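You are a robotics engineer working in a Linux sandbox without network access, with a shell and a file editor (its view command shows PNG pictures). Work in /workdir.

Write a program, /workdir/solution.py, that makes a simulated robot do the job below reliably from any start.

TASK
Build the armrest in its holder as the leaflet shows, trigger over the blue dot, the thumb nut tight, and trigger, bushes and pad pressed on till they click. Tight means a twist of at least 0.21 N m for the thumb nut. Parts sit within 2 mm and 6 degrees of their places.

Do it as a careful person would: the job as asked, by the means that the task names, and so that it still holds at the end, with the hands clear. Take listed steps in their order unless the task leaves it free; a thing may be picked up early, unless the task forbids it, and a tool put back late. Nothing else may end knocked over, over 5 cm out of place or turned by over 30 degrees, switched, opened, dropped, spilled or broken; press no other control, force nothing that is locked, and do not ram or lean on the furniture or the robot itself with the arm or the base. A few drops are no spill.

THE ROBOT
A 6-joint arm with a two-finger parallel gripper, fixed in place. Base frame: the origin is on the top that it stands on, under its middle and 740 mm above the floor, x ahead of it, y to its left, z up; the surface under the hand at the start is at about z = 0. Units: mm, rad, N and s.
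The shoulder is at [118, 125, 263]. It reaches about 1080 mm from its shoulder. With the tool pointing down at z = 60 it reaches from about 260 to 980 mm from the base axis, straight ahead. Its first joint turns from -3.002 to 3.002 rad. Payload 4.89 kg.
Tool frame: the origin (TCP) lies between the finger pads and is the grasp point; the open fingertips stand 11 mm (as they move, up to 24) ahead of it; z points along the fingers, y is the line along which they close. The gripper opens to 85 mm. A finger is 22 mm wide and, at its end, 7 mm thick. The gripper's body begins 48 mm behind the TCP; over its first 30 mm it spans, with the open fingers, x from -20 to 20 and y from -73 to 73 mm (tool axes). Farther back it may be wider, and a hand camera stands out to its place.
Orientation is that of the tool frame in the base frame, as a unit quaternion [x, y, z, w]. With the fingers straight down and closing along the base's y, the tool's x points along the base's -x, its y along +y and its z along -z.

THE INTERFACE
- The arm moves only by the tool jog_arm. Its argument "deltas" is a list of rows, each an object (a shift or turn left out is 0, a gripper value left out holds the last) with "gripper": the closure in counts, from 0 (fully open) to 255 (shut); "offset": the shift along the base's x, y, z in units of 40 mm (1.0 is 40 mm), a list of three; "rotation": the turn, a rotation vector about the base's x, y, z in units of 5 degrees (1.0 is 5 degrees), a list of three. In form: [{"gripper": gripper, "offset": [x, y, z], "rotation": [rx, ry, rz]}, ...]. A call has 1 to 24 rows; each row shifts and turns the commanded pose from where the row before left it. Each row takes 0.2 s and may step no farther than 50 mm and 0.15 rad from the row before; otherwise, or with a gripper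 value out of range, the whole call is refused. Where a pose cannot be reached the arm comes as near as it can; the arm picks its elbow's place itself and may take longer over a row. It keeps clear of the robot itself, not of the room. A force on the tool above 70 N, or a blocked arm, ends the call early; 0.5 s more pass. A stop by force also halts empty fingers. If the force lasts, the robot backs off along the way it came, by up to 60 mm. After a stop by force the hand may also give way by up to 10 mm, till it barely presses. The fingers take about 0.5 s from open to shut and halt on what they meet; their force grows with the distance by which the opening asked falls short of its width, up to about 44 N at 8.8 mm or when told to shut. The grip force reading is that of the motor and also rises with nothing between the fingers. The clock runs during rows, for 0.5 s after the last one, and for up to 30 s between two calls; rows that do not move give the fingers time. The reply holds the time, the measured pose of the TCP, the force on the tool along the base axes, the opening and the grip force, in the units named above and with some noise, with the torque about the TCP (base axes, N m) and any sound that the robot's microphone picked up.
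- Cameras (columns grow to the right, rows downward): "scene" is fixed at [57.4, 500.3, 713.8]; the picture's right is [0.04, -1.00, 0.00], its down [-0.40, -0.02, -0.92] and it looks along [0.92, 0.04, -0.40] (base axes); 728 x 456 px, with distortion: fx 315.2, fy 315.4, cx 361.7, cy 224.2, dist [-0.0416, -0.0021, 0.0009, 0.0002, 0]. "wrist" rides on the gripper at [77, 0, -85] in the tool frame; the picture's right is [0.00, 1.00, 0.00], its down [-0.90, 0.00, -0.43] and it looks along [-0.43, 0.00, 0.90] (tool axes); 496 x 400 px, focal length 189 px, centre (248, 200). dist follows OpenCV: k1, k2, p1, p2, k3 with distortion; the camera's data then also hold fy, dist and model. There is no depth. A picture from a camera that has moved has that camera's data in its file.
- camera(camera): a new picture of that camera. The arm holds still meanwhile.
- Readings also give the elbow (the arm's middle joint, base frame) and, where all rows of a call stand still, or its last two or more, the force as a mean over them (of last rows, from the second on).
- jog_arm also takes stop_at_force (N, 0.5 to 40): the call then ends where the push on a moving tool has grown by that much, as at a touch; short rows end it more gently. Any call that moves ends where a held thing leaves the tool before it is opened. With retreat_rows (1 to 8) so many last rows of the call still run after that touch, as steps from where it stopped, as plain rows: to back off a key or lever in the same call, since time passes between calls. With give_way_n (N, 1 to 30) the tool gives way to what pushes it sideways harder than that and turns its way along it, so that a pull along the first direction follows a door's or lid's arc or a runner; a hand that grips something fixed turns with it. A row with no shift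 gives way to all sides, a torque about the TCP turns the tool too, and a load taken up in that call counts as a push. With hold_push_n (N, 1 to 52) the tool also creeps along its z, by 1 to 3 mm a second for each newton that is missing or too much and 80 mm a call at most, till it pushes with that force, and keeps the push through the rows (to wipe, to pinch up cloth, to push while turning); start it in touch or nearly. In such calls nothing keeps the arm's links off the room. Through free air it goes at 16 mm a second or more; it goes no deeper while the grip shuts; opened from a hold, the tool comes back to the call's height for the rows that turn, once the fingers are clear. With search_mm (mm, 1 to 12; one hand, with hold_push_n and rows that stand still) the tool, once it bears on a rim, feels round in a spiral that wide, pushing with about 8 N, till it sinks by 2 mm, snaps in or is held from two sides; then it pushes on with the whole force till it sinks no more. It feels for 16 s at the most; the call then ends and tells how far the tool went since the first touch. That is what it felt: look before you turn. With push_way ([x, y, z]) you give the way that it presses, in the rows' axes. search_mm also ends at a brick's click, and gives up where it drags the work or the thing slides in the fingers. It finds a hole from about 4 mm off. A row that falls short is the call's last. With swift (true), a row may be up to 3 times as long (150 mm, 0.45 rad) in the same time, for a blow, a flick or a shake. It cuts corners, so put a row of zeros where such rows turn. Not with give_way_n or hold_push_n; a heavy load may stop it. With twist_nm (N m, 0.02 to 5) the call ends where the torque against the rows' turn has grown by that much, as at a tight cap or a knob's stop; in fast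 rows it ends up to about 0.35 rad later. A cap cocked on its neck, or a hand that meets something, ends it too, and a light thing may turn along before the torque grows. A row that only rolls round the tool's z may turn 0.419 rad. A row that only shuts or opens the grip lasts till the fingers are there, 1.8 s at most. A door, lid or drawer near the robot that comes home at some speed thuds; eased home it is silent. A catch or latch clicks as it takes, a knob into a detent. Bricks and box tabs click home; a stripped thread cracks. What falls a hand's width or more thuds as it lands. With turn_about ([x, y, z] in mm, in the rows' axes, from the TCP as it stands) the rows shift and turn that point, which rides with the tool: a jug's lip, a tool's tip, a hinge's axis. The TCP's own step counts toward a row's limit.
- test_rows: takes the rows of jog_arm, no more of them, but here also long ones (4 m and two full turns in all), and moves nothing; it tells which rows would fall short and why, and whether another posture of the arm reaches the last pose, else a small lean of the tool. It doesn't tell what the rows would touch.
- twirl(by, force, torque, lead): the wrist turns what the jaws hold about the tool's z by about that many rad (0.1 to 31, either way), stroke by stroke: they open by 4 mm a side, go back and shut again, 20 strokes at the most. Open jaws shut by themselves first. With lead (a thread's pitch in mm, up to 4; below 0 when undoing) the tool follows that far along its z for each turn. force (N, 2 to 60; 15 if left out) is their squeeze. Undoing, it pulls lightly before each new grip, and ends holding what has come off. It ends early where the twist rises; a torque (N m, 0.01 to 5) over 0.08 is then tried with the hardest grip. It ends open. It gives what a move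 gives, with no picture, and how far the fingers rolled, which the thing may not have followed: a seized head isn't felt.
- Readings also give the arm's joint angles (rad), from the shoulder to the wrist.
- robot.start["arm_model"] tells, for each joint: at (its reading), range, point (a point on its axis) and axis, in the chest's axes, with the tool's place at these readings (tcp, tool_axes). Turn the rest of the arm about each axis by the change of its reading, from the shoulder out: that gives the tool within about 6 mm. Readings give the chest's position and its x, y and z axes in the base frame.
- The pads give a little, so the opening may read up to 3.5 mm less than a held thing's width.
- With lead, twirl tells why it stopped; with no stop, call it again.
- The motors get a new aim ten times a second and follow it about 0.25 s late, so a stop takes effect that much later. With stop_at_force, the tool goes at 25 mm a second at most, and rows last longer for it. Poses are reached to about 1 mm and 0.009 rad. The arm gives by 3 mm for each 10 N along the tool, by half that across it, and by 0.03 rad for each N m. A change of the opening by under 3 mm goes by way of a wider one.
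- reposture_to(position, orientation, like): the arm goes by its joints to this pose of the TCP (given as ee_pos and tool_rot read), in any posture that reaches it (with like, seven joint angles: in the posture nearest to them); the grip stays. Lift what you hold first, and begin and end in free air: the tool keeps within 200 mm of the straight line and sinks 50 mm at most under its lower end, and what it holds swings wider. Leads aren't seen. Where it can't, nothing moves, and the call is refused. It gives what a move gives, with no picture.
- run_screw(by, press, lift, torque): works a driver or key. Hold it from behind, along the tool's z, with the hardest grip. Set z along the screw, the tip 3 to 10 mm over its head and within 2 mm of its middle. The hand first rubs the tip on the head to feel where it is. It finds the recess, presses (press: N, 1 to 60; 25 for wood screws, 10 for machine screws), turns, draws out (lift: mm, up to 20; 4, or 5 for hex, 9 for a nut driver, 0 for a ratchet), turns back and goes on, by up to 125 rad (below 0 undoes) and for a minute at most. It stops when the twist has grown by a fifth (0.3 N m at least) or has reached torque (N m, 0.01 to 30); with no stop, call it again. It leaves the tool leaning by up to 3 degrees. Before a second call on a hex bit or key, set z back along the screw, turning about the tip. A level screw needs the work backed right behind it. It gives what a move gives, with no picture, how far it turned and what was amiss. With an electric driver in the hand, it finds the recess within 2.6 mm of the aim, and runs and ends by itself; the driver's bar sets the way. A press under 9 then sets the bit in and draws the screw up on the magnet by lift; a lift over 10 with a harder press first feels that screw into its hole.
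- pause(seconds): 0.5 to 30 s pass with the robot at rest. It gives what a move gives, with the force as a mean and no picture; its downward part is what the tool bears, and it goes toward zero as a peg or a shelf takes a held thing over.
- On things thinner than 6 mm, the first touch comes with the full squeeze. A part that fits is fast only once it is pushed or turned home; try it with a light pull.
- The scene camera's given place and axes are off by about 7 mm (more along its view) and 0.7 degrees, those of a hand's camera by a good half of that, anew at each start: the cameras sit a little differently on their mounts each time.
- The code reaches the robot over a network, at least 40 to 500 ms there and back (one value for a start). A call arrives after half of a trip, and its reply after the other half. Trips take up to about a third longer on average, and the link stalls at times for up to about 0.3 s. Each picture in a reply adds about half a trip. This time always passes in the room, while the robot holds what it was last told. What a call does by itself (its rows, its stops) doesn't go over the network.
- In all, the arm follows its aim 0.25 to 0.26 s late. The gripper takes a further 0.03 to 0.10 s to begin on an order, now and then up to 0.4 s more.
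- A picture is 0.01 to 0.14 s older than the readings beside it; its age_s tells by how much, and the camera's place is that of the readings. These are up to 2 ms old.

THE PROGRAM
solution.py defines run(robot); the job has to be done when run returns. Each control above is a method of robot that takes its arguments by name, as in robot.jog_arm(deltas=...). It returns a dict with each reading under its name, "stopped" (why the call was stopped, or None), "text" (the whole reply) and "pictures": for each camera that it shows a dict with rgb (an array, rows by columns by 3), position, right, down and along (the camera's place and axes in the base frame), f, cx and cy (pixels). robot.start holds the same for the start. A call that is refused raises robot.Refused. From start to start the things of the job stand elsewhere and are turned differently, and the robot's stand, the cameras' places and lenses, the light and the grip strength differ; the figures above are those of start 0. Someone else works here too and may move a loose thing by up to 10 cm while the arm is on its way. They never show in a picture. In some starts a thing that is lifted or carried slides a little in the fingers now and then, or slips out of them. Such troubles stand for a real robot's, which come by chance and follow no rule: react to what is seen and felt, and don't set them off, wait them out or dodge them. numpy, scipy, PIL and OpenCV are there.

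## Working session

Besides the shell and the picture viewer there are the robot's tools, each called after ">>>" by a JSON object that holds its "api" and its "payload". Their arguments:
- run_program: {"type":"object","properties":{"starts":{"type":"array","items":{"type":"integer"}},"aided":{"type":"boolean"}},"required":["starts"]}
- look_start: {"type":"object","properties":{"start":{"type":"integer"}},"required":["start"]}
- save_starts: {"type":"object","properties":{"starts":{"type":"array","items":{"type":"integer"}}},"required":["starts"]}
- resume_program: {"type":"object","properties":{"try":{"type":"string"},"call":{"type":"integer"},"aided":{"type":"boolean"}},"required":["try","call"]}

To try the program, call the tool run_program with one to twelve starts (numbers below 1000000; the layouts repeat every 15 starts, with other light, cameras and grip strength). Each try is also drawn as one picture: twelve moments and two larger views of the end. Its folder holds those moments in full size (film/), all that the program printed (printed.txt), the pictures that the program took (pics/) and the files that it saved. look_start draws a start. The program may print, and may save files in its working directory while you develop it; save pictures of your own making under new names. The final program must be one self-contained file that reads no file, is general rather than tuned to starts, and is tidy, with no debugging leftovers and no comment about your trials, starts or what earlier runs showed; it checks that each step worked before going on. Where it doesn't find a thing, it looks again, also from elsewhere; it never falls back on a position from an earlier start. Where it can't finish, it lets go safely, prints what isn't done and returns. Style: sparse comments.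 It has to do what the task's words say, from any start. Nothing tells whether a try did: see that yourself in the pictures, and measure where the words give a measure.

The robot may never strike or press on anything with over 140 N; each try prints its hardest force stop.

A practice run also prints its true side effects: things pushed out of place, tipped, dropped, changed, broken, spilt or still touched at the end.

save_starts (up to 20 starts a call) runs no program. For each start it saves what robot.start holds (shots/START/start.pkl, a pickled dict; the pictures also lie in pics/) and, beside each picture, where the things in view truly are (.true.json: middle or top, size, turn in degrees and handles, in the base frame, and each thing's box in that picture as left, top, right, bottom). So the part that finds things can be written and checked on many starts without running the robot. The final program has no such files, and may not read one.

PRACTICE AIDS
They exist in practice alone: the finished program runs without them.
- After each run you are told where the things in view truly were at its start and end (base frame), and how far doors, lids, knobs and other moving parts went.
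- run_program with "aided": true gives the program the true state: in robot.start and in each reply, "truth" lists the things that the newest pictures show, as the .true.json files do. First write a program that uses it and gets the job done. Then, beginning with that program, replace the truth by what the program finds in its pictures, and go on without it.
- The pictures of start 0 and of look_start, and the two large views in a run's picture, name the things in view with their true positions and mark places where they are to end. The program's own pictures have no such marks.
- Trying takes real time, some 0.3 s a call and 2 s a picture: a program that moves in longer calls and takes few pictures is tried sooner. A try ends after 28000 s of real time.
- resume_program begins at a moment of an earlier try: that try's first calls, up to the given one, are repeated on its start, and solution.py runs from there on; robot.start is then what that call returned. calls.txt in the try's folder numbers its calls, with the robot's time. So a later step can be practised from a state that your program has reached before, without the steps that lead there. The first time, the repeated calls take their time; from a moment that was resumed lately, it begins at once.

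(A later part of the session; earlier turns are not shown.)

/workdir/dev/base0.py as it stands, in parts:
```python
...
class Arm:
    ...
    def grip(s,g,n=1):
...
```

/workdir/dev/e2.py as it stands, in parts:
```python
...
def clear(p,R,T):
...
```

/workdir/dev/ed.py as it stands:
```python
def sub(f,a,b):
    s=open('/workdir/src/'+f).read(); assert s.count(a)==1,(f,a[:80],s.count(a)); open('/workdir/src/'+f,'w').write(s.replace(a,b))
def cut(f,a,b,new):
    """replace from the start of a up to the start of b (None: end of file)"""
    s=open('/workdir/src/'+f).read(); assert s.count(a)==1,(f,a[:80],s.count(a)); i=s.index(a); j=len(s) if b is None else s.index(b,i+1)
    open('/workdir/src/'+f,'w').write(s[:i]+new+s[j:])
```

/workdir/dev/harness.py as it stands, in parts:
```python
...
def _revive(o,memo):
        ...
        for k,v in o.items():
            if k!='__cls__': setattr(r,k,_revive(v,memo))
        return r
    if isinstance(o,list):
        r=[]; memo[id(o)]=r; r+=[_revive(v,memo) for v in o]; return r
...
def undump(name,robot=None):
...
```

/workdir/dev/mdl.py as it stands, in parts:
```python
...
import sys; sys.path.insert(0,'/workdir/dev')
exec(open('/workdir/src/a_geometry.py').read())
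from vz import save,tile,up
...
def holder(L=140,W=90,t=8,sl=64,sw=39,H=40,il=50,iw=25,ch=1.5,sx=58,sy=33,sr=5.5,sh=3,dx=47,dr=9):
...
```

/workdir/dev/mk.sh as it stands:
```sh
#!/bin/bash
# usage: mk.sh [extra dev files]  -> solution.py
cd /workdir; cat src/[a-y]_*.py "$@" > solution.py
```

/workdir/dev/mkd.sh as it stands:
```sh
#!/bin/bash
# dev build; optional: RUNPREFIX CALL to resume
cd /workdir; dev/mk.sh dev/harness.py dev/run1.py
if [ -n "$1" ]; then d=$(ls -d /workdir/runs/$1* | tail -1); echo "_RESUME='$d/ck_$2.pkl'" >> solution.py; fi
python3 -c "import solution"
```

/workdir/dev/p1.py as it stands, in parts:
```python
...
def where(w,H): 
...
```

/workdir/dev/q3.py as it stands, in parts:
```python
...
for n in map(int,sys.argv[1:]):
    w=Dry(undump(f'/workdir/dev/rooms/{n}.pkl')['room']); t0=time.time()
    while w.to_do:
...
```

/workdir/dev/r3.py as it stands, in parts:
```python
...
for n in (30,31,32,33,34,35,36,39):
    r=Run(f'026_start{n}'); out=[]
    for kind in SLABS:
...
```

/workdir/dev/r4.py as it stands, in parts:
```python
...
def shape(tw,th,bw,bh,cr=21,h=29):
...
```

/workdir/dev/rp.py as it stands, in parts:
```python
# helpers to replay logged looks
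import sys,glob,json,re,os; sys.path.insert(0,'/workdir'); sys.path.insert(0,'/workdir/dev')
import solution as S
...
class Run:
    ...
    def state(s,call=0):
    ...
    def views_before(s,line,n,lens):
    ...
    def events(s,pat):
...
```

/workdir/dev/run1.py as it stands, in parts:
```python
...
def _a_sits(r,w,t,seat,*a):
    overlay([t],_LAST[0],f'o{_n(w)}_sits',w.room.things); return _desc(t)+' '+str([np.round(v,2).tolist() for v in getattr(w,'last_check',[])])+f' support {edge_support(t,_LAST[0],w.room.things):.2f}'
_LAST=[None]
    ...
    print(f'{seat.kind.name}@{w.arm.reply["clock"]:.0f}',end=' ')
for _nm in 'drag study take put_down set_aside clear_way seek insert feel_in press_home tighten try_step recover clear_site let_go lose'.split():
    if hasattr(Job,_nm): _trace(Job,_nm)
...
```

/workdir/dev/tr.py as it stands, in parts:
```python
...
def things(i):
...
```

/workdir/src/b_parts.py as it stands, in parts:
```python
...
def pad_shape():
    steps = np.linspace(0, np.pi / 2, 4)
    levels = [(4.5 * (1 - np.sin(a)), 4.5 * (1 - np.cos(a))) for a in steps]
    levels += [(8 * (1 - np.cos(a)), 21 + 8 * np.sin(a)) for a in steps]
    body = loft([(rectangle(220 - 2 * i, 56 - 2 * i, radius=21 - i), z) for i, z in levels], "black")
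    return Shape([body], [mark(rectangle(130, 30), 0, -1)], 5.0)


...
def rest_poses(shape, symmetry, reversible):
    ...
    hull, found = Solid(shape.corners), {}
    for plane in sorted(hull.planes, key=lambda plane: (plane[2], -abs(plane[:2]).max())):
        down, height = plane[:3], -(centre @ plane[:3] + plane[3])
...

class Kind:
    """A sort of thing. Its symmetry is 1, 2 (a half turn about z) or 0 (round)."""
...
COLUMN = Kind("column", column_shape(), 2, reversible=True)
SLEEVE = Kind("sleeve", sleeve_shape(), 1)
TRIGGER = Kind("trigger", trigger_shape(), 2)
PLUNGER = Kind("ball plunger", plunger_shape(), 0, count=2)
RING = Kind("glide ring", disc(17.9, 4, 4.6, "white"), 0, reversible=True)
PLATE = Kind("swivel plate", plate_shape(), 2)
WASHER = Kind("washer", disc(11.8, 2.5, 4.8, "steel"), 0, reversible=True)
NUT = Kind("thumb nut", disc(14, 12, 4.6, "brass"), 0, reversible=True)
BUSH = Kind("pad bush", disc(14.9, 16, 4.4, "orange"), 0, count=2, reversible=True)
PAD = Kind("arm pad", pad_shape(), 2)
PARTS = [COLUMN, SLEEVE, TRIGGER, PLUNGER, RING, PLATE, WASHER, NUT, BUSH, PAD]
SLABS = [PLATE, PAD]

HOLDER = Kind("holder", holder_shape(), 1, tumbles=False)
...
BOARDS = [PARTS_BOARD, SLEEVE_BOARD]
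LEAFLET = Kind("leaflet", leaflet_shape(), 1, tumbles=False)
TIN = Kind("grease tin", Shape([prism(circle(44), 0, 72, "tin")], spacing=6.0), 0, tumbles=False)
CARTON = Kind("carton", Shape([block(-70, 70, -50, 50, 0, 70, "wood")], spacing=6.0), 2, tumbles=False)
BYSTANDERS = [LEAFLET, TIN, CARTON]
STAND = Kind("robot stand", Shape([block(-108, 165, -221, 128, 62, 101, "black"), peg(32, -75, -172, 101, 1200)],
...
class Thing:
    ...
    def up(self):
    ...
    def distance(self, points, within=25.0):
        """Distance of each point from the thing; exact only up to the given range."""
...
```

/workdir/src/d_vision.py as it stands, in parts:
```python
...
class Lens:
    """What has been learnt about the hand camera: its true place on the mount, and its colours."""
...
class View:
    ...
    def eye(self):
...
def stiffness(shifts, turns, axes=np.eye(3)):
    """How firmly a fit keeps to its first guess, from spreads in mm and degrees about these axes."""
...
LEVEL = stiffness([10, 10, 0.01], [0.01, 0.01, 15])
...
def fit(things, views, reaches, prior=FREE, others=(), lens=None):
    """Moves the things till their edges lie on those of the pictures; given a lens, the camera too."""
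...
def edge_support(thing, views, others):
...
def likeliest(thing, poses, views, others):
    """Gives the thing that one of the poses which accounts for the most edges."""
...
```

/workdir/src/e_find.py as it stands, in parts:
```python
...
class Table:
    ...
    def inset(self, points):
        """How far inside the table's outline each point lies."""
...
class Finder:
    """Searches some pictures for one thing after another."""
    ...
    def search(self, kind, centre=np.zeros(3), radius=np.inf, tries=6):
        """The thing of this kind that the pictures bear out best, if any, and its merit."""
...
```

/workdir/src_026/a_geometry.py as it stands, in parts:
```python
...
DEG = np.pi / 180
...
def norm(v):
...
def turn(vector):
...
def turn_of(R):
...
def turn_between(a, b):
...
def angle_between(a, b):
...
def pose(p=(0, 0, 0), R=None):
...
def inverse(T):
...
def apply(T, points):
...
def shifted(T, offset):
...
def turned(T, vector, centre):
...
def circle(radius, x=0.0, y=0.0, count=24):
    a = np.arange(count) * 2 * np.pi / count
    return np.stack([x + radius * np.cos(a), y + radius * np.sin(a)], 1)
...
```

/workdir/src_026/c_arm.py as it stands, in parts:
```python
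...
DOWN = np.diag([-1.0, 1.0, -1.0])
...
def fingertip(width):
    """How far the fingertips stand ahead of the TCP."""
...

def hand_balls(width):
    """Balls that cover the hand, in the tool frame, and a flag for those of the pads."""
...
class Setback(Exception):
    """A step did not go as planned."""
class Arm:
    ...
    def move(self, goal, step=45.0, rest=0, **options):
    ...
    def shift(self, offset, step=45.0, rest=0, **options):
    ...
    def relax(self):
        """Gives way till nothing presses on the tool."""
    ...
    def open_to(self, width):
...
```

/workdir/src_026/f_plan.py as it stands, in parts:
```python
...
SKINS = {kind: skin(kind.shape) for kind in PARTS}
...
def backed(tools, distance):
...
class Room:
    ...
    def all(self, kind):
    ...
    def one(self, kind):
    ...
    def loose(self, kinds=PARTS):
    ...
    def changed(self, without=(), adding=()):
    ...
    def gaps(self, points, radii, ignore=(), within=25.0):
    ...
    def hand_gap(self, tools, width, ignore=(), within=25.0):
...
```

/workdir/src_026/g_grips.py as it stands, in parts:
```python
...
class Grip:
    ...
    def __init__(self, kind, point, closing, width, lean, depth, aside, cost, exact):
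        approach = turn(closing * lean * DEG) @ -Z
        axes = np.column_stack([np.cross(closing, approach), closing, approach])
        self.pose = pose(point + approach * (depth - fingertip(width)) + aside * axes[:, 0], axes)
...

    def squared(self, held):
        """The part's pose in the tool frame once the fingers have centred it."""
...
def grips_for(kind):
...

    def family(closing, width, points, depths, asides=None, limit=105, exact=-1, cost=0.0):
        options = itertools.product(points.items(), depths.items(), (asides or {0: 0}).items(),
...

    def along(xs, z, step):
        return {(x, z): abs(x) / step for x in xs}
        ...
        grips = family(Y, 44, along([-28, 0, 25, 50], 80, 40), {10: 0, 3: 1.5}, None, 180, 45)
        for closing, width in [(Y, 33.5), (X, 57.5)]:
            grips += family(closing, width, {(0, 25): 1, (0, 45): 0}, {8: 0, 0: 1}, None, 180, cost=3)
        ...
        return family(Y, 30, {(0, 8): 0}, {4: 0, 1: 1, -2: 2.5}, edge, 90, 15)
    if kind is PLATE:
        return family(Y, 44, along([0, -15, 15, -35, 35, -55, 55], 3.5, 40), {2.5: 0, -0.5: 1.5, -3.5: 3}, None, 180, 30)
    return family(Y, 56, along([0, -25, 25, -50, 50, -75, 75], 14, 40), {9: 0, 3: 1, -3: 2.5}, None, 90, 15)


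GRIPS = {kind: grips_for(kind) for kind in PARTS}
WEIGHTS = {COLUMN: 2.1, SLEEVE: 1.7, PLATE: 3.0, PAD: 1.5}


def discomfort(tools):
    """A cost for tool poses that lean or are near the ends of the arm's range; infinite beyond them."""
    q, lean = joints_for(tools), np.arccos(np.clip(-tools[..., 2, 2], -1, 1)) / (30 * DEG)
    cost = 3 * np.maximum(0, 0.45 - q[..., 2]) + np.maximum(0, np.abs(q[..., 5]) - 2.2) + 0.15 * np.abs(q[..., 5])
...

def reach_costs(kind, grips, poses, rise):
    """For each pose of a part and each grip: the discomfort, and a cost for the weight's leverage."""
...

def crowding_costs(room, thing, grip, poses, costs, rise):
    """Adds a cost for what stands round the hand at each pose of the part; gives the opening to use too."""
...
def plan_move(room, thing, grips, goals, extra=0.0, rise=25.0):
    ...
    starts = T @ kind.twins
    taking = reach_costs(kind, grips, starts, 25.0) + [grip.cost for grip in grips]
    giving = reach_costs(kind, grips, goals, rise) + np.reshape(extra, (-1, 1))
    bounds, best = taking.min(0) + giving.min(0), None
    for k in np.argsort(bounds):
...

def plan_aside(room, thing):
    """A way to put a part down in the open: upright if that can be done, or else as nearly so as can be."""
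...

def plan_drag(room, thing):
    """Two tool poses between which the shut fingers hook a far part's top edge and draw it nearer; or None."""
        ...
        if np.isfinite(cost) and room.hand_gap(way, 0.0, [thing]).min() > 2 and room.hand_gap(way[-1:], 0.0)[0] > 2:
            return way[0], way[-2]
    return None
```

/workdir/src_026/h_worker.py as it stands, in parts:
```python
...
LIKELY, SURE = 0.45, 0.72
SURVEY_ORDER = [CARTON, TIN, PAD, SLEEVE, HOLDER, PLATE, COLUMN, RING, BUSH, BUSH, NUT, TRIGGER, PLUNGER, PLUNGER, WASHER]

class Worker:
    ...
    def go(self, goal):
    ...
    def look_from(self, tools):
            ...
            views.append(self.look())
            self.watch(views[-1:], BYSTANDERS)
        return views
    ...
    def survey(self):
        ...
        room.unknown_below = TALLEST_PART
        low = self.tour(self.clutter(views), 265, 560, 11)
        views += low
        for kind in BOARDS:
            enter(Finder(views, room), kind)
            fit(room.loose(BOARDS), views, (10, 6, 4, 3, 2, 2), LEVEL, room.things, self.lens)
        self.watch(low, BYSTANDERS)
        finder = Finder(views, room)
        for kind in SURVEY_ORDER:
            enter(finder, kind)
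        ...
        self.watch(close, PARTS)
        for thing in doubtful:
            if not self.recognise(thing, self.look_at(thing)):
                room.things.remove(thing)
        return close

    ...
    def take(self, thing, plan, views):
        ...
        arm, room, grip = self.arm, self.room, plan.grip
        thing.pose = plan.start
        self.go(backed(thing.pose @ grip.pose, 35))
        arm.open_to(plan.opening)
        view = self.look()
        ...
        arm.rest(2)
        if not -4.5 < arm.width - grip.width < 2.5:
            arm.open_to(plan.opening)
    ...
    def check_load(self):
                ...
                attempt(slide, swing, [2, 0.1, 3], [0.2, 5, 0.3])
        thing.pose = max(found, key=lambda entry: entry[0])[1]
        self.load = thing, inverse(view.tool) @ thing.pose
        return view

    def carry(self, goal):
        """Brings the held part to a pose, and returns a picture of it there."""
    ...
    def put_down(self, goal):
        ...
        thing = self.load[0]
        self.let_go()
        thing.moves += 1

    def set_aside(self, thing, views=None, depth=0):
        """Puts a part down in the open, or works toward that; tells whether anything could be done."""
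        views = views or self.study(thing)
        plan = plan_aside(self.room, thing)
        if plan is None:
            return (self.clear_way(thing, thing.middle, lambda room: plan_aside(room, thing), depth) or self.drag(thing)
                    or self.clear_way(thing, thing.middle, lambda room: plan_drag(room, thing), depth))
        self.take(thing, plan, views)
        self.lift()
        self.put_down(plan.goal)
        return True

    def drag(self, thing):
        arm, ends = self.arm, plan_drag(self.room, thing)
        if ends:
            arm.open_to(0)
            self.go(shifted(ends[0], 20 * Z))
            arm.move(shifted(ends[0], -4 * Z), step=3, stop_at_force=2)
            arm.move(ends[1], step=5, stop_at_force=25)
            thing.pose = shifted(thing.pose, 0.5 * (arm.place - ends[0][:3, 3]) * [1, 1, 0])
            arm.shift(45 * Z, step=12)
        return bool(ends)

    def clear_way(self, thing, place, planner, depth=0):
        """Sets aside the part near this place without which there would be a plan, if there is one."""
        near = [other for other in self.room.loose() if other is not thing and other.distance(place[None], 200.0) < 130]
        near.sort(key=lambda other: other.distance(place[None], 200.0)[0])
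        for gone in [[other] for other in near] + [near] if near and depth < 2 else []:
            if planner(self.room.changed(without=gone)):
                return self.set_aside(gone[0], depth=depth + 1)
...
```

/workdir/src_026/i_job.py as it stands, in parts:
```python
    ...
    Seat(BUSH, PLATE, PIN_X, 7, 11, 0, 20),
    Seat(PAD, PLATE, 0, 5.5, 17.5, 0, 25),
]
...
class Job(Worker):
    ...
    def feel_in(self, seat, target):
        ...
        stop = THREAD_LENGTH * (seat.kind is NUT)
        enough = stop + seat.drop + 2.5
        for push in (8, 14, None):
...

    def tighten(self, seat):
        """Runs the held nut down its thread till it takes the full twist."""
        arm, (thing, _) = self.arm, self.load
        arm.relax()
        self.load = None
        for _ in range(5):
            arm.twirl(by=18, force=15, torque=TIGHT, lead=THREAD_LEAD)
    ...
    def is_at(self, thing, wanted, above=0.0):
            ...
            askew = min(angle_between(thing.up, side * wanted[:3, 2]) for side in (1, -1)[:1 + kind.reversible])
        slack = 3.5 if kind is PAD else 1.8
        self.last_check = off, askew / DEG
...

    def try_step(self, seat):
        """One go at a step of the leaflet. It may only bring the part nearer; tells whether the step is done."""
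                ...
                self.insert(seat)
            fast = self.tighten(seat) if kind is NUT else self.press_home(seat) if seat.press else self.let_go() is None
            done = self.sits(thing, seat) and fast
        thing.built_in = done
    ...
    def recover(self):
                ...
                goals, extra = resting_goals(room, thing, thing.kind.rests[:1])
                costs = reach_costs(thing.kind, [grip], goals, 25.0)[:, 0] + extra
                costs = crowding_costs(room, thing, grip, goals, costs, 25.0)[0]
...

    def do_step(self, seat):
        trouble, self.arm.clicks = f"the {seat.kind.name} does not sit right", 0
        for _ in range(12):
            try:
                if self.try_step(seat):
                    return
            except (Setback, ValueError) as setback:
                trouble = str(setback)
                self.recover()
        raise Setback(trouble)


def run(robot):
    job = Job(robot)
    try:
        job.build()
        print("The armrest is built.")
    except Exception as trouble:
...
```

```bash
cd /workdir && python3 - <<'E'
import sys; sys.path.insert(0,'/workdir/dev')
from ed import *
sub('b_parts.py','''    levels = [(4.5 * (1 - np.sin(a)), 4.5 * (1 - np.cos(a))) for a in steps]
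    levels += [(8 * (1 - np.cos(a)), 21 + 8 * np.sin(a)) for a in steps]
''','''    levels = [(3 - 3 * np.sin(a), 3 - 3 * np.cos(a)) for a in steps]
    levels += [(10 - 10 * np.cos(a), 19 + 10 * np.sin(a)) for a in steps]
''')
sub('b_parts.py','''PAD = Kind("arm pad", pad_shape(), 2)
''','''PAD = Kind("arm pad", pad_shape(), 2)
PAD.rests[-1][2, 3] -= 2.5  # on its back it sinks into its soft top
''')
sub('i_job.py','Seat(PAD, PLATE, 0, 5.5, 17.5, 0, 25)','Seat(PAD, PLATE, 0, 7.3, 15.7, 0, 25)')
E
dev/mkd.sh; cd dev; python3 r3.py | sed 's/swi[^|]*| //g'; cat > r5.py <<'E'
from rp import *
from tr import things
import time
for pre in [f'026_start{n}' for n in (30,31,32,33,34,35,36,39)]+[f'020_start{n}' for n in (22,)]+[f'021_start{n}' for n in (23,25,26,27,28,29)]:
    r=Run(pre); n=int(pre.split('start')[1])
    w=r.state() if r.cks else undump(f'/workdir/dev/rooms/{n}.pkl'); w=type('W',(),w) if isinstance(w,dict) else w
    tr=[t for t in things(n%15) if 'leaf' in t['name']]
    if not tr: print(n,'no truth'); continue
    Tt=pose([*tr[0]['centre'][:2],0],turn(Z*tr[0]['yaw']*DEG))
    def err(T): D=inverse(Tt)@T; return f'({D[0,3]:.0f},{D[1,3]:.0f},{np.degrees(np.arctan2(D[1,0],D[0,0])):.1f})'
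    end=next((i for i,c,l in r.events('< survey')),len(r.lines)); vs=r.views_before(end,99,w.lens); L=w.room.one(LEAFLET); out=['survey'+err(L.pose)]
    others=[t for t in w.room.things if t.kind is not LEAFLET]
    raw=Lens(); raw.table_tint=w.lens.table_tint; hv=[v for v in r.views_before(end,99,raw) if v.eye[2]>440]
    t,m=Finder(hv,w.room.changed(without=w.room.things)).search(LEAFLET); out.append(f'high{err(t.pose)} m{m:.2f}'); t0=time.time()
    F=Finder(vs,w.room,[L]); t2,m=F.search(LEAFLET,t.middle,60); out.append(f'all{err(t2.pose)} m{m:.2f} {time.time()-t0:.0f}s')
    t3=Thing(LEAFLET,t.pose); fit([t3],vs,(12,8,6,4,3,2),LEVEL,others); out.append(f'pooled{err(t3.pose)} s{edge_support(t3,vs,others):.2f}')
    print(n,' '.join(out),flush=True)
E
cd /workdir && python3 dev/r5.py
```

```text
['[0.0, 0.0, 0.0] up[-0.0, -0.0]+ yaw0.0', '[0.0, 14.5, 28.0] up[0.0, -57.3]+ yaw0.0', '[-0.0, -0.0, 26.5] up[0.0, 0.0]- yaw-61.9']
['[0.0, 0.0, -0.2] up[-0.0, -0.0]+ yaw0.0', '[0.0, 3.82, 22.0] up[0.0, -57.3]+ yaw0.0', '[0.0, 1.94, 17.2] up[0.0, -29.1]- yaw0.0', '[-0.0, -0.0, 17.6] up[0.0, 0.0]- yaw-61.9']
['[-6.44, 0.0, -0.0] up[-0.0, -0.0]+ yaw0.0', '[-43.61, 0.0, 21.55] up[43.0, 0.0]+ yaw0.0', '[49.74, 0.0, 28.01] up[-55.9, 0.0]+ yaw0.0', '[-6.44, 52.28, 16.61] up[0.0, -57.1]+ yaw0.0', '[-6.44, -52.28, 16.61] up[0.0, 57.1]+ yaw0.0', '[32.35, 0.0, 97.67] up[-29.3, -0.0]- yaw180.0']
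30 arm39+>+ m1.32 132/71 | arm63+>+ m1.34 142/89 | arm67+>+ m1.34 143/89
31 arm41+>+ m1.30 122/77 | arm83+>+ m1.26 120/70
32 arm147+>+ m1.14 96/18 | arm179+>+ m0.98 67/22 | arm201+>+ m0.90 64/-7 | arm223+>+ m0.90 65/-1 | arm289+>+ m0.93 67/-6 | arm355+>+ m0.90 62/-8 | arm614+>+ m1.21 103/58
33 swi420+>+ m1.17 243/205
34 arm47+>+ m1.16 110/74 | arm58+>+ m1.27 126/61 | arm450+>+ m1.23 103/36
35 arm73+>+ m1.07 84/9 | arm462+>+ m1.30 123/61
36 arm41+>+ m1.28 128/55 | arm434+>+ m1.32 128/71 | arm458+>- m1.17 181/112 | arm462+>- m1.20 169/113 | arm691+>- m1.22 178/99 | arm926+>- m1.18 163/95
39 arm437+>+ m1.26 107/54
30 survey(7,10,0.4) high(-1,-1,0.2) m0.99 all(-1,-2,0.3) m1.10 2s pooled(-2,-1,0.3) s0.61
31 no truth
32 no truth
33 survey(13,23,-1.0) high(2,9,-0.2) m0.84 all(1,1,-0.4) m1.00 2s pooled(2,3,-0.8) s0.49
34 survey(-4,16,0.2) high(-1,-0,1.2) m0.98 all(-0,-0,0.6) m1.11 2s pooled(1,1,0.7) s0.48
35 survey(-5,4,0.2) high(3,-0,-0.9) m1.01 all(1,1,0.4) m1.06 3s pooled(1,1,0.7) s0.54
36 no truth
39 no truth
22 no truth
23 no truth
25 survey(-6,-4,-0.5) high(-6,-4,-0.5) m0.84 all(-1,-1,-0.5) m1.06 2s pooled(-0,-1,-0.4) s0.53
26 survey(-6,0,0.3) high(-6,1,0.2) m0.89 all(-1,-1,0.2) m1.07 2s pooled(-0,-1,0.5) s0.57
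27 no truth
28 no truth
29 no truth
```

```bash
cd /workdir && python3 - <<'E'
import sys; sys.path.insert(0,'/workdir/dev')
from ed import *
# ---- grips
sub('g_grips.py','''        approach = turn(closing * lean * DEG) @ -Z
''','''        approach = turn(closing * lean * DEG) @ (np.cross(closing, X) if closing[2] else -Z)
''')
cut('g_grips.py','    def family(closing, width','    def along(xs','''    def family(closing, width, points, depths, asides=None, limit=105, exact=-1, cost=0.0, least=0):
        leans = [lean for lean in range(-limit, limit + 1, 15) if abs(lean) >= least and lean > -180]
        options = itertools.product(points.items(), depths.items(), (asides or {0: 0}).items(), leans,
                                    (1, -1) if kind.symmetry == 1 else (1,))
        return [Grip(kind, [x, 0, z], side * closing, width, lean, depth, aside, cost + c1 + c2 + c3,
                     abs(lean) <= exact and abs(x) < 30 and not (aside and kind is NUT))
                for ((x, z), c1), (depth, c2), (aside, c3), lean, side in options]

''')
sub('g_grips.py','for closing, width in [(Y, 33.5), (X, 57.5)]:','for closing, width in [(Y, 35), (X, 59)]:')
cut('g_grips.py','    if kind is PLATE:\n','GRIPS = {','''    if kind is PLATE:
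        points = along([0, -15, 15, -35, 35, -55, 55], 3.5, 40)
        grips = family(Y, 44, points, {2.5: 0, -0.5: 1.5, -3.5: 3}, None, 180, 30)
        for skew, width, depth in [(0, 44, 6), (-29, 42, 7), (29, 42, 7)]:
            grips += family(turn(X * skew * DEG) @ Y, width, points, {depth: 0}, None, 180, cost=skew ** 2 / 900, least=105)
        return grips + family(Z, 7, along([0, -20, 20], 3.5, 40), {-4: 0, -10: 1}, None, 180, cost=2)
    points = along([0, -25, 25, -50, 50, -75, 75], 14, 40)
    return (family(Y, 56, points, {9: 0, 3: 1, -3: 2.5}, None, 180, 15)
            + family(Z, 28, along([0, -40, 40], 14, 40), {0: 0, -10: 1}, None, 180, cost=2))


''')
sub('g_grips.py','''    taking = reach_costs(kind, grips, starts, 25.0) + [grip.cost for grip in grips]
''','''    taking = reach_costs(kind, grips, starts, 25.0)
    taking += [grip.cost + sum(map(grip.likeness, thing.grips_tried)) for grip in grips]
''')
sub('g_grips.py','''    def squared(self, held):''','''    def likeness(self, other):
        """A cost for being like a grip that has failed."""
        return (self.width == other.width) * (0.5 + (self.point == other.point).all()) + (self is other)

    def squared(self, held):''')
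cut('g_grips.py','def plan_aside(room, thing):','def plan_drag(','''def tipped_goals(room, thing):
    """Poses in which a flat part stands on an edge, so that it tips onto its underside when let go."""
    tilts = [Y * a for a in (25, 40, 55, 70)] + [X * a for a in (30, 45)]
    poses = [pose(R=turn(tilt * DEG)) for tilt in tilts]
    goals, costs = resting_goals(room, thing, [shifted(T, -Z * apply(T, thing.shape.corners)[:, 2].min()) for T in poses])
    return goals, costs + angle_between(goals[:, :3, 2], Z) / (15 * DEG)


def tipped_over(thing):
    """The pose in which a flat part ends that stands on an edge."""
    corners = thing.corners
    return turned(thing.pose, turn_of(turn_between(thing.up, Z)), corners[corners[:, 2].argmin()])


def plan_aside(room, thing):
    """A way to put a part down in the open: upright if that can be done, or else as nearly so as can be."""
    kind = thing.kind
    uprightness = [round(abs(rest[2, 2]) if kind.reversible else rest[2, 2]) for rest in kind.rests]
    for level in sorted(set(uprightness), reverse=True):
        rests = [rest for rest, value in zip(kind.rests, uprightness) if value == level]
        plan = plan_move(room, thing, GRIPS[kind], *resting_goals(room, thing, rests))
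        if plan is None and level == 1 and kind in SLABS and thing.up[2] < 0.7:
            plan = plan_move(room, thing, GRIPS[kind], *tipped_goals(room, thing))
        if plan:
            return plan
    return None


''')
s=open('/workdir/src/g_grips.py').read()
s+='''

def plan_sweep(room, thing):
    """Two tool poses between which the shut fingers push a hemmed-in part toward more room; or None."""
    points, rng = apply(thing.pose, SKINS[thing.kind]), np.random.default_rng(thing.moves)
    leans = [np.zeros(3)] + [turn(Z * a * DEG) @ X * lean * DEG for a in range(0, 360, 45) for lean in (25, 50)]
    tall = [other for other in room.things if other is not thing and other.kind not in BOARDS]
    low, high = points[:, 2].min(), points[:, 2].max()
    starts, strokes, costs = [], [], []
    for heading in range(0, 360, 30):
        way, free = turn(Z * heading * DEG) @ X, 0
        while free < 60 and room.gaps(points + way * (free + 15) + 3 * Z, 0.0, [thing]).min() > -1:
            free += 15
        end = thing.middle + way * free
        roomy = min([other.distance(end[None] + Z * z, 100.0)[0] for other in tall for z in (0, 100)] + [100])
        back = ((points - thing.middle) @ way).min() - 14
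        for lean, roll, share in itertools.product(leans, range(0, 360, 90), (0.25, 0.6)) if free else []:
            R = turn(lean) @ turn(Z * (heading + roll) * DEG) @ DOWN
            tip = (thing.middle + way * back) * [1, 1, 0] + Z * (low + min(share * (high - low), 20 * share))
            starts.append(pose(tip + Z * norm(R[2, :2] * [11, 7.5]) - R[:, 2] * fingertip(0), R))
            strokes.append(way * (free + 6))
            costs.append(share - free / 15 - roomy / 15 + rng.random())
    if not starts or room.table.inset(thing.middle) < 100:
        return None
    for k in np.argsort(costs + discomfort(np.array(starts)))[:600]:
        way = np.array([shifted(starts[k], t * strokes[k]) for t in np.linspace(0, 1, 6)])
        if room.hand_gap(way, 0.0, [thing], 3.0).min() > 1.2 and room.hand_gap(
                np.array([shifted(way[0], z * Z) for z in (0, 10, 20)]), 0.0, (), 3.0).min() > 1.2:
            return way[0], way[-1]
    return None
'''
open('/workdir/src/g_grips.py','w').write(s)

# ---- worker
sub('b_parts.py','BYSTANDERS = [LEAFLET, TIN, CARTON]','STRAYS = [TIN, CARTON]\nBYSTANDERS = [LEAFLET] + STRAYS')
sub('h_worker.py','self.watch(views[-1:], BYSTANDERS)','self.watch(views[-1:], STRAYS)')
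sub('h_worker.py','''        low = self.tour(self.clutter(views), 265, 560, 11)
        views += low
''','''        views += self.tour(self.clutter(views), 265, 560, 11)
''')
sub('h_worker.py','''        self.watch(low, BYSTANDERS)
        finder = Finder(views, room)
''','''        room.things = room.loose(BOARDS)
        finder = Finder(views, room)
''')
sub('h_worker.py','SURVEY_ORDER = [CARTON, TIN, PAD, SLEEVE, HOLDER, PLATE, COLUMN, RING, BUSH, BUSH, NUT, TRIGGER, PLUNGER, PLUNGER, WASHER]',
'''SURVEY_ORDER = [LEAFLET, CARTON, TIN, PAD, SLEEVE, HOLDER, PLATE, COLUMN,
                RING, BUSH, BUSH, NUT, TRIGGER, PLUNGER, PLUNGER, WASHER]''')
sub('h_worker.py','''        for thing in doubtful:
            if not self.recognise(thing, self.look_at(thing)):
                room.things.remove(thing)
''','''        for thing in room.loose():
            if thing in doubtful or holder.distance(thing.corners, 70.0).min() < 60:
                if not self.recognise(thing, self.look_at(thing)) and thing in doubtful:
                    room.things.remove(thing)
''')
sub('h_worker.py','''        thing.pose = plan.start
        self.go(''','''        thing.pose = plan.start
        thing.grips_tried.append(grip)
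        self.go(''')
sub('h_worker.py','if not -4.5 < arm.width - grip.width < 2.5:','if not -4.5 < arm.width - grip.width < 2.5 + 0.02 * grip.width:')
sub('h_worker.py','''        thing.pose = max(found, key=lambda entry: entry[0])[1]
        self.load = thing, inverse(view.tool) @ thing.pose
''','''        thing.pose = max(found, key=lambda entry: entry[0])[1]
        if norm(thing.corners - apply(first, thing.shape.corners)).max() < 2.2:
            thing.pose = found[0][1]
        self.load = thing, inverse(view.tool) @ thing.pose
''')
sub('h_worker.py','''        self.let_go()
        thing.moves += 1
''','''        self.let_go()
        if thing.kind in SLABS and thing.up[2] > 0.2:
            thing.pose = tipped_over(thing)
        thing.moves += 1
        thing.grips_tried.clear()
''')
cut('h_worker.py','''            return (self.clear_way(thing, thing.middle, lambda room: plan_aside''','''    def clear_way(self''','''            return (self.clear_way(thing, thing.middle, lambda room: plan_aside(room, thing), depth)
                    or self.push(thing, plan_drag(self.room, thing))
                    or self.clear_way(thing, thing.middle, lambda room: plan_drag(room, thing), depth)
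                    or self.push(thing, plan_sweep(self.room, thing)))
        self.take(thing, plan, views)
        self.lift()
        self.put_down(plan.goal)
        return True

    def push(self, thing, ends):
        """Moves a part with the shut fingers, which go between these two poses."""
        arm = self.arm
        if ends:
            arm.open_to(0)
            self.go(shifted(ends[0], 20 * Z))
            arm.move(ends[0], step=3, stop_at_force=2)
            arm.move(ends[1], step=5, stop_at_force=25 if thing.kind in WEIGHTS else 8)
            thing.pose = shifted(thing.pose, 0.5 * (arm.place - ends[0][:3, 3]) * [1, 1, 0])
            thing.grips_tried.clear()
            arm.relax()
            arm.shift(45 * Z, step=12, stop_at_force=8)
        return bool(ends)

''')
sub('g_grips.py','''            return way[0], way[-2]''','''            return shifted(way[0], -4 * Z), way[-2]''')
sub('g_grips.py','points, rng = apply(thing.pose, SKINS[thing.kind]), np.random.default_rng(thing.moves)','points, rng = apply(thing.pose, SKINS[thing.kind]), np.random.default_rng()')

# ---- job
sub('i_job.py','enough = stop + seat.drop + 2.5','enough = min(stop + seat.drop + 2.5, seat.entry - 2.5)')
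cut('i_job.py','        slack = 3.5 if kind is PAD','    def try_step(','''        slack = 2.5 if kind is PAD else 1.8
        return norm(off[:2]) < 2.5 and -slack < off[2] < above + slack and askew < 5 * DEG

    def sits(self, thing, seat):
        """Looks whether a part is in its seat, and not on the rim or half way in."""
        room = self.room
        thing.pose = self.place_of(seat)
        views = self.look_at(thing)
        self.follow(room.one(seat.base), views)
        wanted, fitted = self.place_of(seat), []
        for share in (0, 0.5, 1):
            thing.pose = shifted(wanted, share * seat.entry * Z)
            fit([thing], views, (4, 3, 2), stiffness([3, 3, 3], [1.5, 1.5, 5]), room.things)
            fitted.append(thing.pose)
        likeliest(thing, fitted, views, room.things)
        return self.is_at(thing, wanted) and edge_support(thing, views, room.things) > 0.35

    def fasten(self, seat):
        """Finishes a step with the part in its place, lets go, and tells whether the part felt fast."""
        if seat.kind is NUT:
            return self.tighten()
        if seat.press:
            return self.press_home(seat)
        self.let_go()
        return True

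''')
sub('i_job.py','def tighten(self, seat):','def tighten(self):')
sub('i_job.py','''        arm, (thing, _) = self.arm, self.load
        arm.relax()
        self.load = None
''','''        arm, self.load = self.arm, None
        arm.relax()
''')
sub('i_job.py','''            fast = self.tighten(seat) if kind is NUT else self.press_home(seat) if seat.press else self.let_go() is None
''','''            fast = self.fasten(seat)
''')
cut('i_job.py','    def do_step(self, seat):','def run(robot):','''    def do_step(self, seat):
        trouble, troubles = f"the {seat.kind.name} does not sit right", []
        self.arm.clicks = 0
        for _ in range(30):
            try:
                if self.try_step(seat):
                    return
            except (Setback, ValueError) as setback:
                trouble = str(setback)
                troubles.append(trouble)
                self.recover()
                if troubles.count(trouble) > 7:
                    break
        raise Setback(trouble)


''')
sub('../dev/run1.py',"'drag study take","'push study take")
sub('../dev/run1.py',"+' '+str([np.round(v,2).tolist() for v in getattr(w,'last_check',[])])","+' off'+str(np.round(t.middle-apply(w.place_of(seat),t.shape.middle),1).tolist())")
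E
dev/mkd.sh; cat > dev/q6.py <<'E'
# can each part be brought upright from each rest, anywhere?
from rp import *
import time
w=Run('026_start32').state(); room=w.room
rng=np.random.default_rng(0)
for kind in [PLATE,PAD,SLEEVE,TRIGGER,COLUMN]:
    t=room.one(kind); keep=t.pose
    for ri,rest in enumerate(kind.rests):
        out=[]
        for trial in range(3):
            spot=free_spots(room,t,3)[trial]; t.pose=shifted(pose(R=turn(Z*rng.uniform(0,6.3)))@rest,spot); seq=''; t0=time.time()
            for k in range(4):
                if (abs(t.up[2]) if kind.reversible else t.up[2])>.99: break
                p=plan_aside(room,t)
                if not p: seq+='NONE'; break
                a,b=p.start@p.grip.pose,p.goal@p.grip.pose; ln=lambda T: round(np.degrees(np.arccos(np.clip(-T[2,2],-1,1))))
                path=plan_path(room,shifted(a,25*Z),shifted(b,25*Z),p.grip.width,(t,inverse(p.grip.pose)))
                t.pose=p.goal; seq+=f'[c{p.cost:.0f} w{p.grip.width} x{p.grip.point[0]:.0f} {ln(a)}/{ln(b)} up{t.up[2]:.2f}{"" if path else " NOPATH"}]'
                if kind in SLABS and t.up[2]>.2: t.pose=tipped_over(t)
            out.append(seq+f'{time.time()-t0:.0f}s')
        if ri: print(kind.name,f'{rest[2,2]:.2f}',' | '.join(out),flush=True)
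    t.pose=keep
E
cd dev && python3 q6.py
```

```text
BUG plan_aside AttributeError("'Thing' object has no attribute 'grips_tried'")Traceback (most recent call last):
  File "/workdir/dev/q6.py", line 14, in <module>
    p=plan_aside(room,t)
  File "/workdir/solution.py", line 2382, in g
    try: r=f(*a,**k)
           ~^^^^^^^^
  File "/workdir/solution.py", line 1604, in plan_aside
    plan = plan_move(room, thing, GRIPS[kind], *resting_goals(room, thing, rests))
  File "/workdir/solution.py", line 1544, in plan_move
    taking += [grip.cost + sum(map(grip.likeness, thing.grips_tried)) for grip in grips]
                                                  ^^^^^^^^^^^^^^^^^
AttributeError: 'Thing' object has no attribute 'grips_tried'
```

```bash
cd /workdir && python3 - <<'E'
import sys; sys.path.insert(0,'/workdir/dev')
from ed import *
sub('../dev/harness.py',"""            if k!='__cls__': setattr(r,k,_revive(v,memo))
""","""            if k!='__cls__': setattr(r,k,_revive(v,memo))
        if isinstance(r,Thing): r.grips_tried=[]
""")
E
dev/mkd.sh; cd dev && python3 q6.py
```

```text
swivel plate 0.00 [c9 w7 x0 0/45 up0.71]1s | [c8 w7 x0 0/45 up0.71]1s | [c8 w7 x0 0/45 up0.71]2s
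swivel plate -0.86 [c1 w42 x0 1/1 up-0.86][c1 w42 x0 1/1 up-0.86][c1 w42 x0 1/1 up-0.86][c1 w42 x0 1/1 up-0.86]11s | [c1 w42 x0 1/1 up-0.86][c1 w42 x0 1/1 up-0.86][c1 w42 x0 1/1 up-0.86][c1 w42 x0 1/1 up-0.86]9s | [c1 w42 x0 1/1 up-0.86][c1 w42 x0 1/1 up-0.86][c1 w42 x0 1/1 up-0.86][c1 w42 x0 1/1 up-0.86]9s
swivel plate -1.00 [c12 w44 x0 60/50 up0.34]1s | [c0 w44 x0 0/0 up-1.00][c12 w44 x0 45/65 up0.34]3s | [c12 w44 x0 60/50 up0.34]1s
arm pad 0.00 NONE1s | NONE1s | NONE1s
arm pad -1.00 [c13 w56 x0 45/65 up0.34]1s | [c0 w56 x0 0/0 up-1.00][c12 w56 x0 45/65 up0.34]2s | [c12 w56 x0 45/65 up0.34]1s
sleeve 0.66 [c1 w44 x0 4/4 up0.66][c1 w44 x0 4/4 up0.66][c1 w44 x0 4/4 up0.66][c1 w44 x0 4/4 up0.66]2s | [c1 w44 x0 4/4 up0.66][c1 w44 x0 4/4 up0.66][c1 w44 x0 4/4 up0.66][c1 w44 x0 4/4 up0.66]2s | [c1 w44 x0 4/4 up0.66][c1 w44 x0 4/4 up0.66][c1 w44 x0 4/4 up0.66][c1 w44 x0 4/4 up0.66]2s
sleeve 0.22 [c5 w44 x25 32/45 up1.00]1s | [c6 w44 x25 17/60 up1.00]1s | [c6 w44 x25 17/60 up1.00]1s
sleeve 0.07 [c9 w59 x0 26/60 up1.00]1s | [c9 w59 x0 26/60 up1.00]1s | [c10 w59 x0 26/60 up1.00]1s
sleeve 0.07 [c9 w59 x0 26/60 up1.00]1s | [c9 w59 x0 11/75 up1.00]1s | [c8 w59 x0 11/75 up1.00]1s
sleeve -0.86 [c6 w44 x0 14/58 up0.22][c6 w44 x25 47/30 up1.00]2s | [c6 w44 x0 14/58 up0.22][c5 w44 x25 32/45 up1.00]2s | [c6 w44 x0 14/58 up0.22][c5 w44 x25 32/45 up1.00]2s
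trigger 0.11 [c1 w18 x0 7/7 up0.11][c1 w18 x0 7/7 up0.11][c1 w18 x0 7/7 up0.11][c1 w18 x0 7/7 up0.11]3s | [c5 w18 x0 38/45 up1.00]0s | [c1 w18 x0 7/7 up0.11][c1 w18 x0 7/7 up0.11][c1 w18 x0 7/7 up0.11][c1 w18 x0 7/7 up0.11]2s
trigger 0.09 [c6 w24 x0 25/60 up1.00]1s | [c5 w24 x0 25/60 up1.00]0s | [c6 w24 x0 25/60 up1.00]0s
trigger -1.00 [c9 w16 x0 45/50 up0.09][c4 w24 x0 25/60 up1.00]1s | [c7 w12 x0 60/37 up0.11][c1 w18 x0 7/7 up0.11][c1 w18 x0 7/7 up0.11][c1 w18 x0 7/7 up0.11]2s | [c7 w12 x0 60/37 up0.11][c1 w18 x0 7/7 up0.11][c1 w18 x0 7/7 up0.11][c1 w18 x0 7/7 up0.11]2s
column 0.00 [c6 w21 x0 45/45 up1.00]0s | [c6 w21 x0 30/60 up1.00]0s | [c6 w21 x0 45/45 up1.00]0s
column 0.00 [c6 w46 x0 15/75 up1.00]0s | [c7 w46 x0 15/75 up1.00]0s | [c7 w46 x0 15/75 up1.00]0s
```

```bash
cd /workdir && python3 - <<'E'
import sys; sys.path.insert(0,'/workdir/dev')
from ed import *
sub('c_arm.py','def hand_balls(width):','@functools.lru_cache(64)\ndef hand_balls(width):')
sub('g_grips.py','family(Z, 28, along([0, -40, 40], 14, 40)','family(Z, 29, along([0, -40, 40], 14.5, 40)')
cut('g_grips.py','def reach_costs(','def crowding_costs(','''def over_table(grips, poses):
    """For each pose of a part and each grip: whether the hand stays above the table."""
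    ups, which = np.unique(np.round(poses[:, 2], 3), axis=0, return_inverse=True)
    lowest = []
    for grip in grips:
        centres, radii, _ = hand_balls(grip.width + 6)
        lowest.append((ups[:, :3] @ apply(grip.pose, centres).T - radii - 3 * (radii > 10)).min(1) + ups[:, 3])
    return np.transpose(lowest)[which.ravel()] > 0.3


def reach_costs(kind, grips, poses, rise=25.0):
    """For each pose of a part and each grip: the discomfort, and a cost for the weight's leverage."""
    costs, (i, k) = np.full((len(poses), len(grips)), np.inf), np.nonzero(over_table(grips, poses))
    tools = poses[i] @ np.array([grip.pose for grip in grips])[k]
    levers = (poses[i, :3, :3] @ (kind.shape.middle - np.array([grip.point for grip in grips]))[k, :, None])[..., 0]
    costs[i, k] = (np.maximum.reduce([discomfort(t) for t in (tools, shifted(tools, rise * Z), backed(tools, 35))])
                   + WEIGHTS.get(kind, 0.2) * np.abs(np.sum(np.cross(levers, Z) * tools[:, :3, 1], -1)) / 40)
    return costs


''')
sub('g_grips.py','reach_costs(kind, grips, starts, 25.0)','reach_costs(kind, grips, starts)')
sub('i_job.py','reach_costs(thing.kind, [grip], goals, 25.0)','reach_costs(thing.kind, [grip], goals)')
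cut('g_grips.py','def tipped_goals(room, thing):','def tipped_over(','''def halfway_goals(room, thing):
    """Poses on the way to upright, each with the cost of the moves that must follow. A flat part
    may also be stood on an edge, from which it tips onto its underside."""
    kind, grips = thing.kind, GRIPS[thing.kind]
    twins = kind.twins[::1 if kind.symmetry else 6]
    stances = list({tuple(np.round(T[2, :3], 2)): T for rest in kind.rests for T in rest @ twins}.values())
    for tilt in [Y * 25, Y * 40, Y * 55, Y * 70, X * 30, X * 45] if kind in SLABS else []:
        tipped = pose(R=turn(tilt * DEG))
        stances += list(shifted(tipped, -Z * apply(tipped, kind.shape.corners)[:, 2].min()) @ twins)
    goals, extra = resting_goals(room, thing, stances)
    up = np.abs(goals[:, 2, 2]) if kind.reversible else goals[:, 2, 2]
    onward = np.where(up > (0.2 if kind in SLABS else 0.99), np.arccos(up.clip(-1, 1)) / (15 * DEG), 50.0)
    giving = reach_costs(kind, grips, goals)
    taking = functools.reduce(np.minimum, (reach_costs(kind, grips, goals @ twin) for twin in twins))
    for _ in range(2):
        finishing = (giving + (extra + onward)[:, None]).min(0) + [grip.cost if grip.openings else 50 for grip in grips]
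        onward = np.minimum(onward, 4 + (taking + finishing).min(1))
    return goals, extra + onward + np.random.default_rng().random(len(goals))


''')
cut('g_grips.py','def plan_aside(room, thing):','def plan_drag(','''def plan_aside(room, thing):
    """A way to put a part down in the open: upright if that can be done, or else on the way there."""
    grips = GRIPS[thing.kind]
    return (plan_move(room, thing, grips, *resting_goals(room, thing, thing.kind.rests[:1]))
            or plan_move(room, thing, grips, *halfway_goals(room, thing)))


''')
E
dev/mkd.sh; cd dev && sed -i 's/\[PLATE,PAD,SLEEVE,TRIGGER,COLUMN\]/[PLATE,PAD,SLEEVE,TRIGGER,COLUMN,PLUNGER,BUSH,NUT,RING,WASHER]/' q6.py && /usr/bin/time -v python3 q6.py 2>&1 | grep -v -e '^\s' -e xxx; 
```

```text
bash: line 247: /usr/bin/time: No such file or directory
```

```bash
cd /workdir/dev && echo "import resource; print(resource.getrusage(0).ru_maxrss/1e3,'MB')" >> q6.py && python3 q6.py
```

```text
swivel plate 0.00 [c9 w7 x0 0/45 up0.71]4s | [c8 w7 x0 0/45 up0.71]3s | [c8 w7 x0 0/45 up0.71]2s
swivel plate -0.86 [c16 w42 x0 1/1 up-0.86][c16 w42 x0 1/1 up-0.86][c16 w42 x0 1/1 up-0.86][c16 w42 x0 1/1 up-0.86]10s | [c16 w42 x0 1/1 up-0.86][c16 w42 x0 1/1 up-0.86][c16 w42 x0 1/1 up-0.86][c16 w42 x0 1/1 up-0.86]11s | [c16 w42 x0 1/1 up-0.86][c16 w42 x0 1/1 up-0.86][c16 w42 x0 1/1 up-0.86][c16 w42 x0 1/1 up-0.86]11s
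swivel plate -1.00 [c12 w44 x0 60/50 up0.34]3s | [c16 w44 x0 0/0 up-1.00][c12 w44 x0 45/65 up0.34]7s | [c12 w44 x0 60/50 up0.34]2s
arm pad 0.00 [c8 w29 x0 0/45 up0.71]3s | [c8 w29 x0 0/45 up0.71]2s | [c7 w29 x0 0/45 up0.71]2s
arm pad -1.00 [c14 w56 x25 45/65 up0.34]4s | [c13 w56 x0 45/65 up0.34]2s | [c13 w56 x0 45/65 up0.34]2s
sleeve 0.66 [c4 w44 x0 19/30 up1.00]0s | [c4 w44 x0 19/30 up1.00]0s | [c3 w44 x0 19/30 up1.00]0s
sleeve 0.22 [c5 w44 x25 32/45 up1.00]0s | [c6 w44 x25 17/60 up1.00]0s | [c6 w44 x25 17/60 up1.00]0s
sleeve 0.07 [c9 w59 x0 26/60 up1.00]0s | [c9 w59 x0 26/60 up1.00]0s | [c10 w59 x0 26/60 up1.00]0s
sleeve 0.07 [c9 w59 x0 26/60 up1.00]0s | [c9 w59 x0 11/75 up1.00]0s | [c8 w59 x0 11/75 up1.00]0s
sleeve -0.86 [c16 w44 x0 14/58 up0.22][c6 w44 x25 32/45 up1.00]3s | [c15 w44 x0 14/58 up0.22][c5 w44 x25 32/45 up1.00]2s | [c15 w44 x0 14/58 up0.22][c6 w44 x25 32/45 up1.00]2s
trigger 0.11 [c10 w18 x0 8/8 up0.11][c5 w18 x0 38/45 up1.00]2s | [c7 w18 x0 23/60 up1.00]0s | [c10 w18 x0 7/7 up0.11][c10 w18 x0 7/7 up0.11][c10 w18 x0 7/7 up0.11][c10 w18 x0 7/7 up0.11]4s
trigger 0.09 [c5 w24 x0 25/60 up1.00]0s | [c5 w24 x0 25/60 up1.00]0s | [c11 w24 x0 5/5 up0.09][c5 w24 x0 25/60 up1.00]1s
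trigger -1.00 [c17 w12 x0 45/52 up0.11][c5 w18 x0 23/60 up1.00]1s | [c16 w12 x0 60/37 up0.11][c10 w18 x0 7/7 up0.11][c6 w18 x0 23/60 up1.00]2s | [c16 w12 x0 60/37 up0.11][c5 w18 x0 23/60 up1.00]1s
column 0.00 [c6 w21 x0 45/45 up1.00]0s | [c6 w21 x0 30/60 up1.00]0s | [c6 w21 x0 45/45 up1.00]0s
column 0.00 [c6 w46 x0 15/75 up1.00]0s | [c7 w46 x0 15/75 up1.00]0s | [c7 w46 x0 15/75 up1.00]0s
ball plunger 0.00 [c52 w12 x0 0/9 up0.00][c52 w12 x0 0/9 up0.00][c9 w12 x0 30/60 up1.00]1s | [c52 w12 x0 0/9 up0.00][c8 w12 x0 30/60 up1.00]1s | [c52 w12 x0 0/9 up0.00][c52 w12 x0 0/9 up0.00][c9 w12 x0 30/60 up1.00]1s
pad bush 0.00 [c6 w30 x0 30/60 up1.00]0s | [c5 w30 x0 45/45 up1.00]0s | [c5 w30 x0 45/45 up1.00]0s
thumb nut 0.00 [c7 w28 x0 45/45 up1.00]0s | [c6 w28 x0 45/45 up1.00]0s | [c6 w28 x0 45/45 up1.00]0s
glide ring 0.00 [c10 w36 x0 60/30 up1.00]0s | [c11 w36 x0 45/45 up1.00]0s | [c11 w36 x0 45/45 up1.00]0s
312.808 MB
```

```bash
cd /workdir && python3 - <<'E'
import sys; sys.path.insert(0,'/workdir/dev')
from ed import *
sub('g_grips.py','''    for grip in grips:
        centres, radii, _ = hand_balls(grip.width + 6)
        lowest.append((ups[:, :3] @ apply(grip.pose, centres).T - radii - 3 * (radii > 10)).min(1) + ups[:, 3])
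    return np.transpose(lowest)[which.ravel()] > 0.3
''','''    for grip, spare in itertools.product(grips, (0, 6)):
        centres, radii, _ = hand_balls(grip.width + spare)
        lowest.append((ups[:, :3] @ apply(grip.pose, centres).T - radii - 3 * (radii > 10)).min(1) + ups[:, 3])
    return np.minimum(lowest[::2], lowest[1::2]).T[which.ravel()] > 0.3
''')
sub('a_geometry.py','a = np.arange(count) * 2 * np.pi / count','a = (np.arange(count) + 0.5) * 2 * np.pi / count')
sub('b_parts.py','key=lambda plane: (plane[2], -abs(plane[:2]).max())','key=lambda plane: (round(plane[2], 3), -abs(plane[:2]).max())')
E
dev/mkd.sh; cd dev && python3 q6.py
```

```text
swivel plate 0.00 [c9 w7 x0 0/45 up0.71]4s | [c8 w7 x0 0/45 up0.71]3s | [c8 w7 x0 0/45 up0.71]2s
swivel plate -0.86 [c16 w42 x0 1/1 up-0.86][c16 w42 x0 1/1 up-0.86][c16 w42 x0 1/1 up-0.86][c16 w42 x0 1/1 up-0.86]8s | [c16 w42 x0 1/1 up-0.86][c16 w42 x0 1/1 up-0.86][c16 w42 x0 1/1 up-0.86][c16 w42 x0 1/1 up-0.86]10s | [c16 w42 x0 1/1 up-0.86][c16 w42 x0 1/1 up-0.86][c16 w42 x0 1/1 up-0.86][c16 w42 x0 1/1 up-0.86]12s
swivel plate -1.00 [c12 w44 x0 60/50 up0.34]3s | [c16 w44 x0 0/0 up-1.00][c12 w44 x0 60/50 up0.34]5s | [c12 w44 x0 60/50 up0.34]2s
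arm pad 0.00 [c8 w29 x0 0/45 up0.71]3s | [c8 w29 x0 0/45 up0.71]3s | [c7 w29 x0 0/45 up0.71]3s
arm pad -1.00 [c15 w56 x25 45/65 up0.34]3s | [c13 w56 x0 45/65 up0.34]3s | [c13 w56 x0 45/65 up0.34]2s
sleeve 0.66 [c4 w44 x0 19/30 up1.00]0s | [c4 w44 x0 19/30 up1.00]0s | [c3 w44 x0 19/30 up1.00]0s
sleeve 0.22 [c5 w44 x25 32/45 up1.00]0s | [c6 w44 x25 17/60 up1.00]0s | [c6 w44 x25 17/60 up1.00]0s
sleeve 0.07 [c9 w59 x0 26/60 up1.00]0s | [c9 w59 x0 26/60 up1.00]0s | [c10 w59 x0 26/60 up1.00]0s
sleeve 0.07 [c9 w59 x0 26/60 up1.00]0s | [c9 w59 x0 11/75 up1.00]0s | [c8 w59 x0 11/75 up1.00]0s
sleeve -0.86 [c16 w44 x0 14/58 up0.22][c6 w44 x25 47/30 up1.00]3s | [c15 w44 x0 14/58 up0.22][c5 w44 x25 32/45 up1.00]2s | [c15 w44 x0 14/58 up0.22][c6 w44 x25 32/45 up1.00]2s
trigger 0.11 [c10 w18 x0 7/7 up0.11][c10 w18 x0 7/7 up0.11][c10 w18 x0 7/7 up0.11][c5 w18 x0 23/60 up1.00]3s | [c7 w18 x0 23/60 up1.00]0s | [c10 w18 x0 7/7 up0.11][c10 w18 x0 7/7 up0.11][c10 w18 x0 7/7 up0.11][c10 w18 x0 7/7 up0.11]4s
trigger 0.09 [c6 w24 x0 25/60 up1.00]1s | [c5 w24 x0 25/60 up1.00]0s | [c6 w24 x0 25/60 up1.00]0s
trigger -1.00 [c17 w12 x0 45/52 up0.11][c5 w18 x0 23/60 up1.00]1s | [c16 w12 x0 60/37 up0.11][c10 w18 x0 7/7 up0.11][c5 w18 x0 38/45 up1.00]2s | [c16 w12 x0 60/37 up0.11][c10 w18 x0 7/7 up0.11][c10 w18 x0 7/7 up0.11][c5 w18 x0 23/60 up1.00]3s
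column 0.00 [c6 w21 x0 45/45 up1.00]0s | [c6 w21 x0 30/60 up1.00]0s | [c6 w21 x0 45/45 up1.00]0s
column 0.00 [c6 w46 x0 15/75 up1.00]0s | [c7 w46 x0 15/75 up1.00]0s | [c7 w46 x0 15/75 up1.00]0s
ball plunger 0.00 [c14 w12 x0 0/0 up0.00][c14 w12 x0 0/0 up0.00][c8 w12 x0 30/60 up1.00]1s | [c14 w12 x0 0/0 up0.00][c8 w12 x0 30/60 up1.00]0s | [c14 w12 x0 0/0 up0.00][c8 w12 x0 30/60 up1.00]0s
pad bush 0.00 [c6 w30 x0 30/60 up1.00]0s | [c5 w30 x0 45/45 up1.00]0s | [c5 w30 x0 45/45 up1.00]0s
thumb nut 0.00 [c7 w28 x0 45/45 up1.00]0s | [c6 w28 x0 45/45 up1.00]0s | [c6 w28 x0 45/45 up1.00]0s
glide ring 0.00 [c10 w36 x0 60/30 up1.00]0s | [c11 w36 x0 45/45 up1.00]0s | [c13 w36 x0 47/45 up1.00]0s
307.444 MB
```

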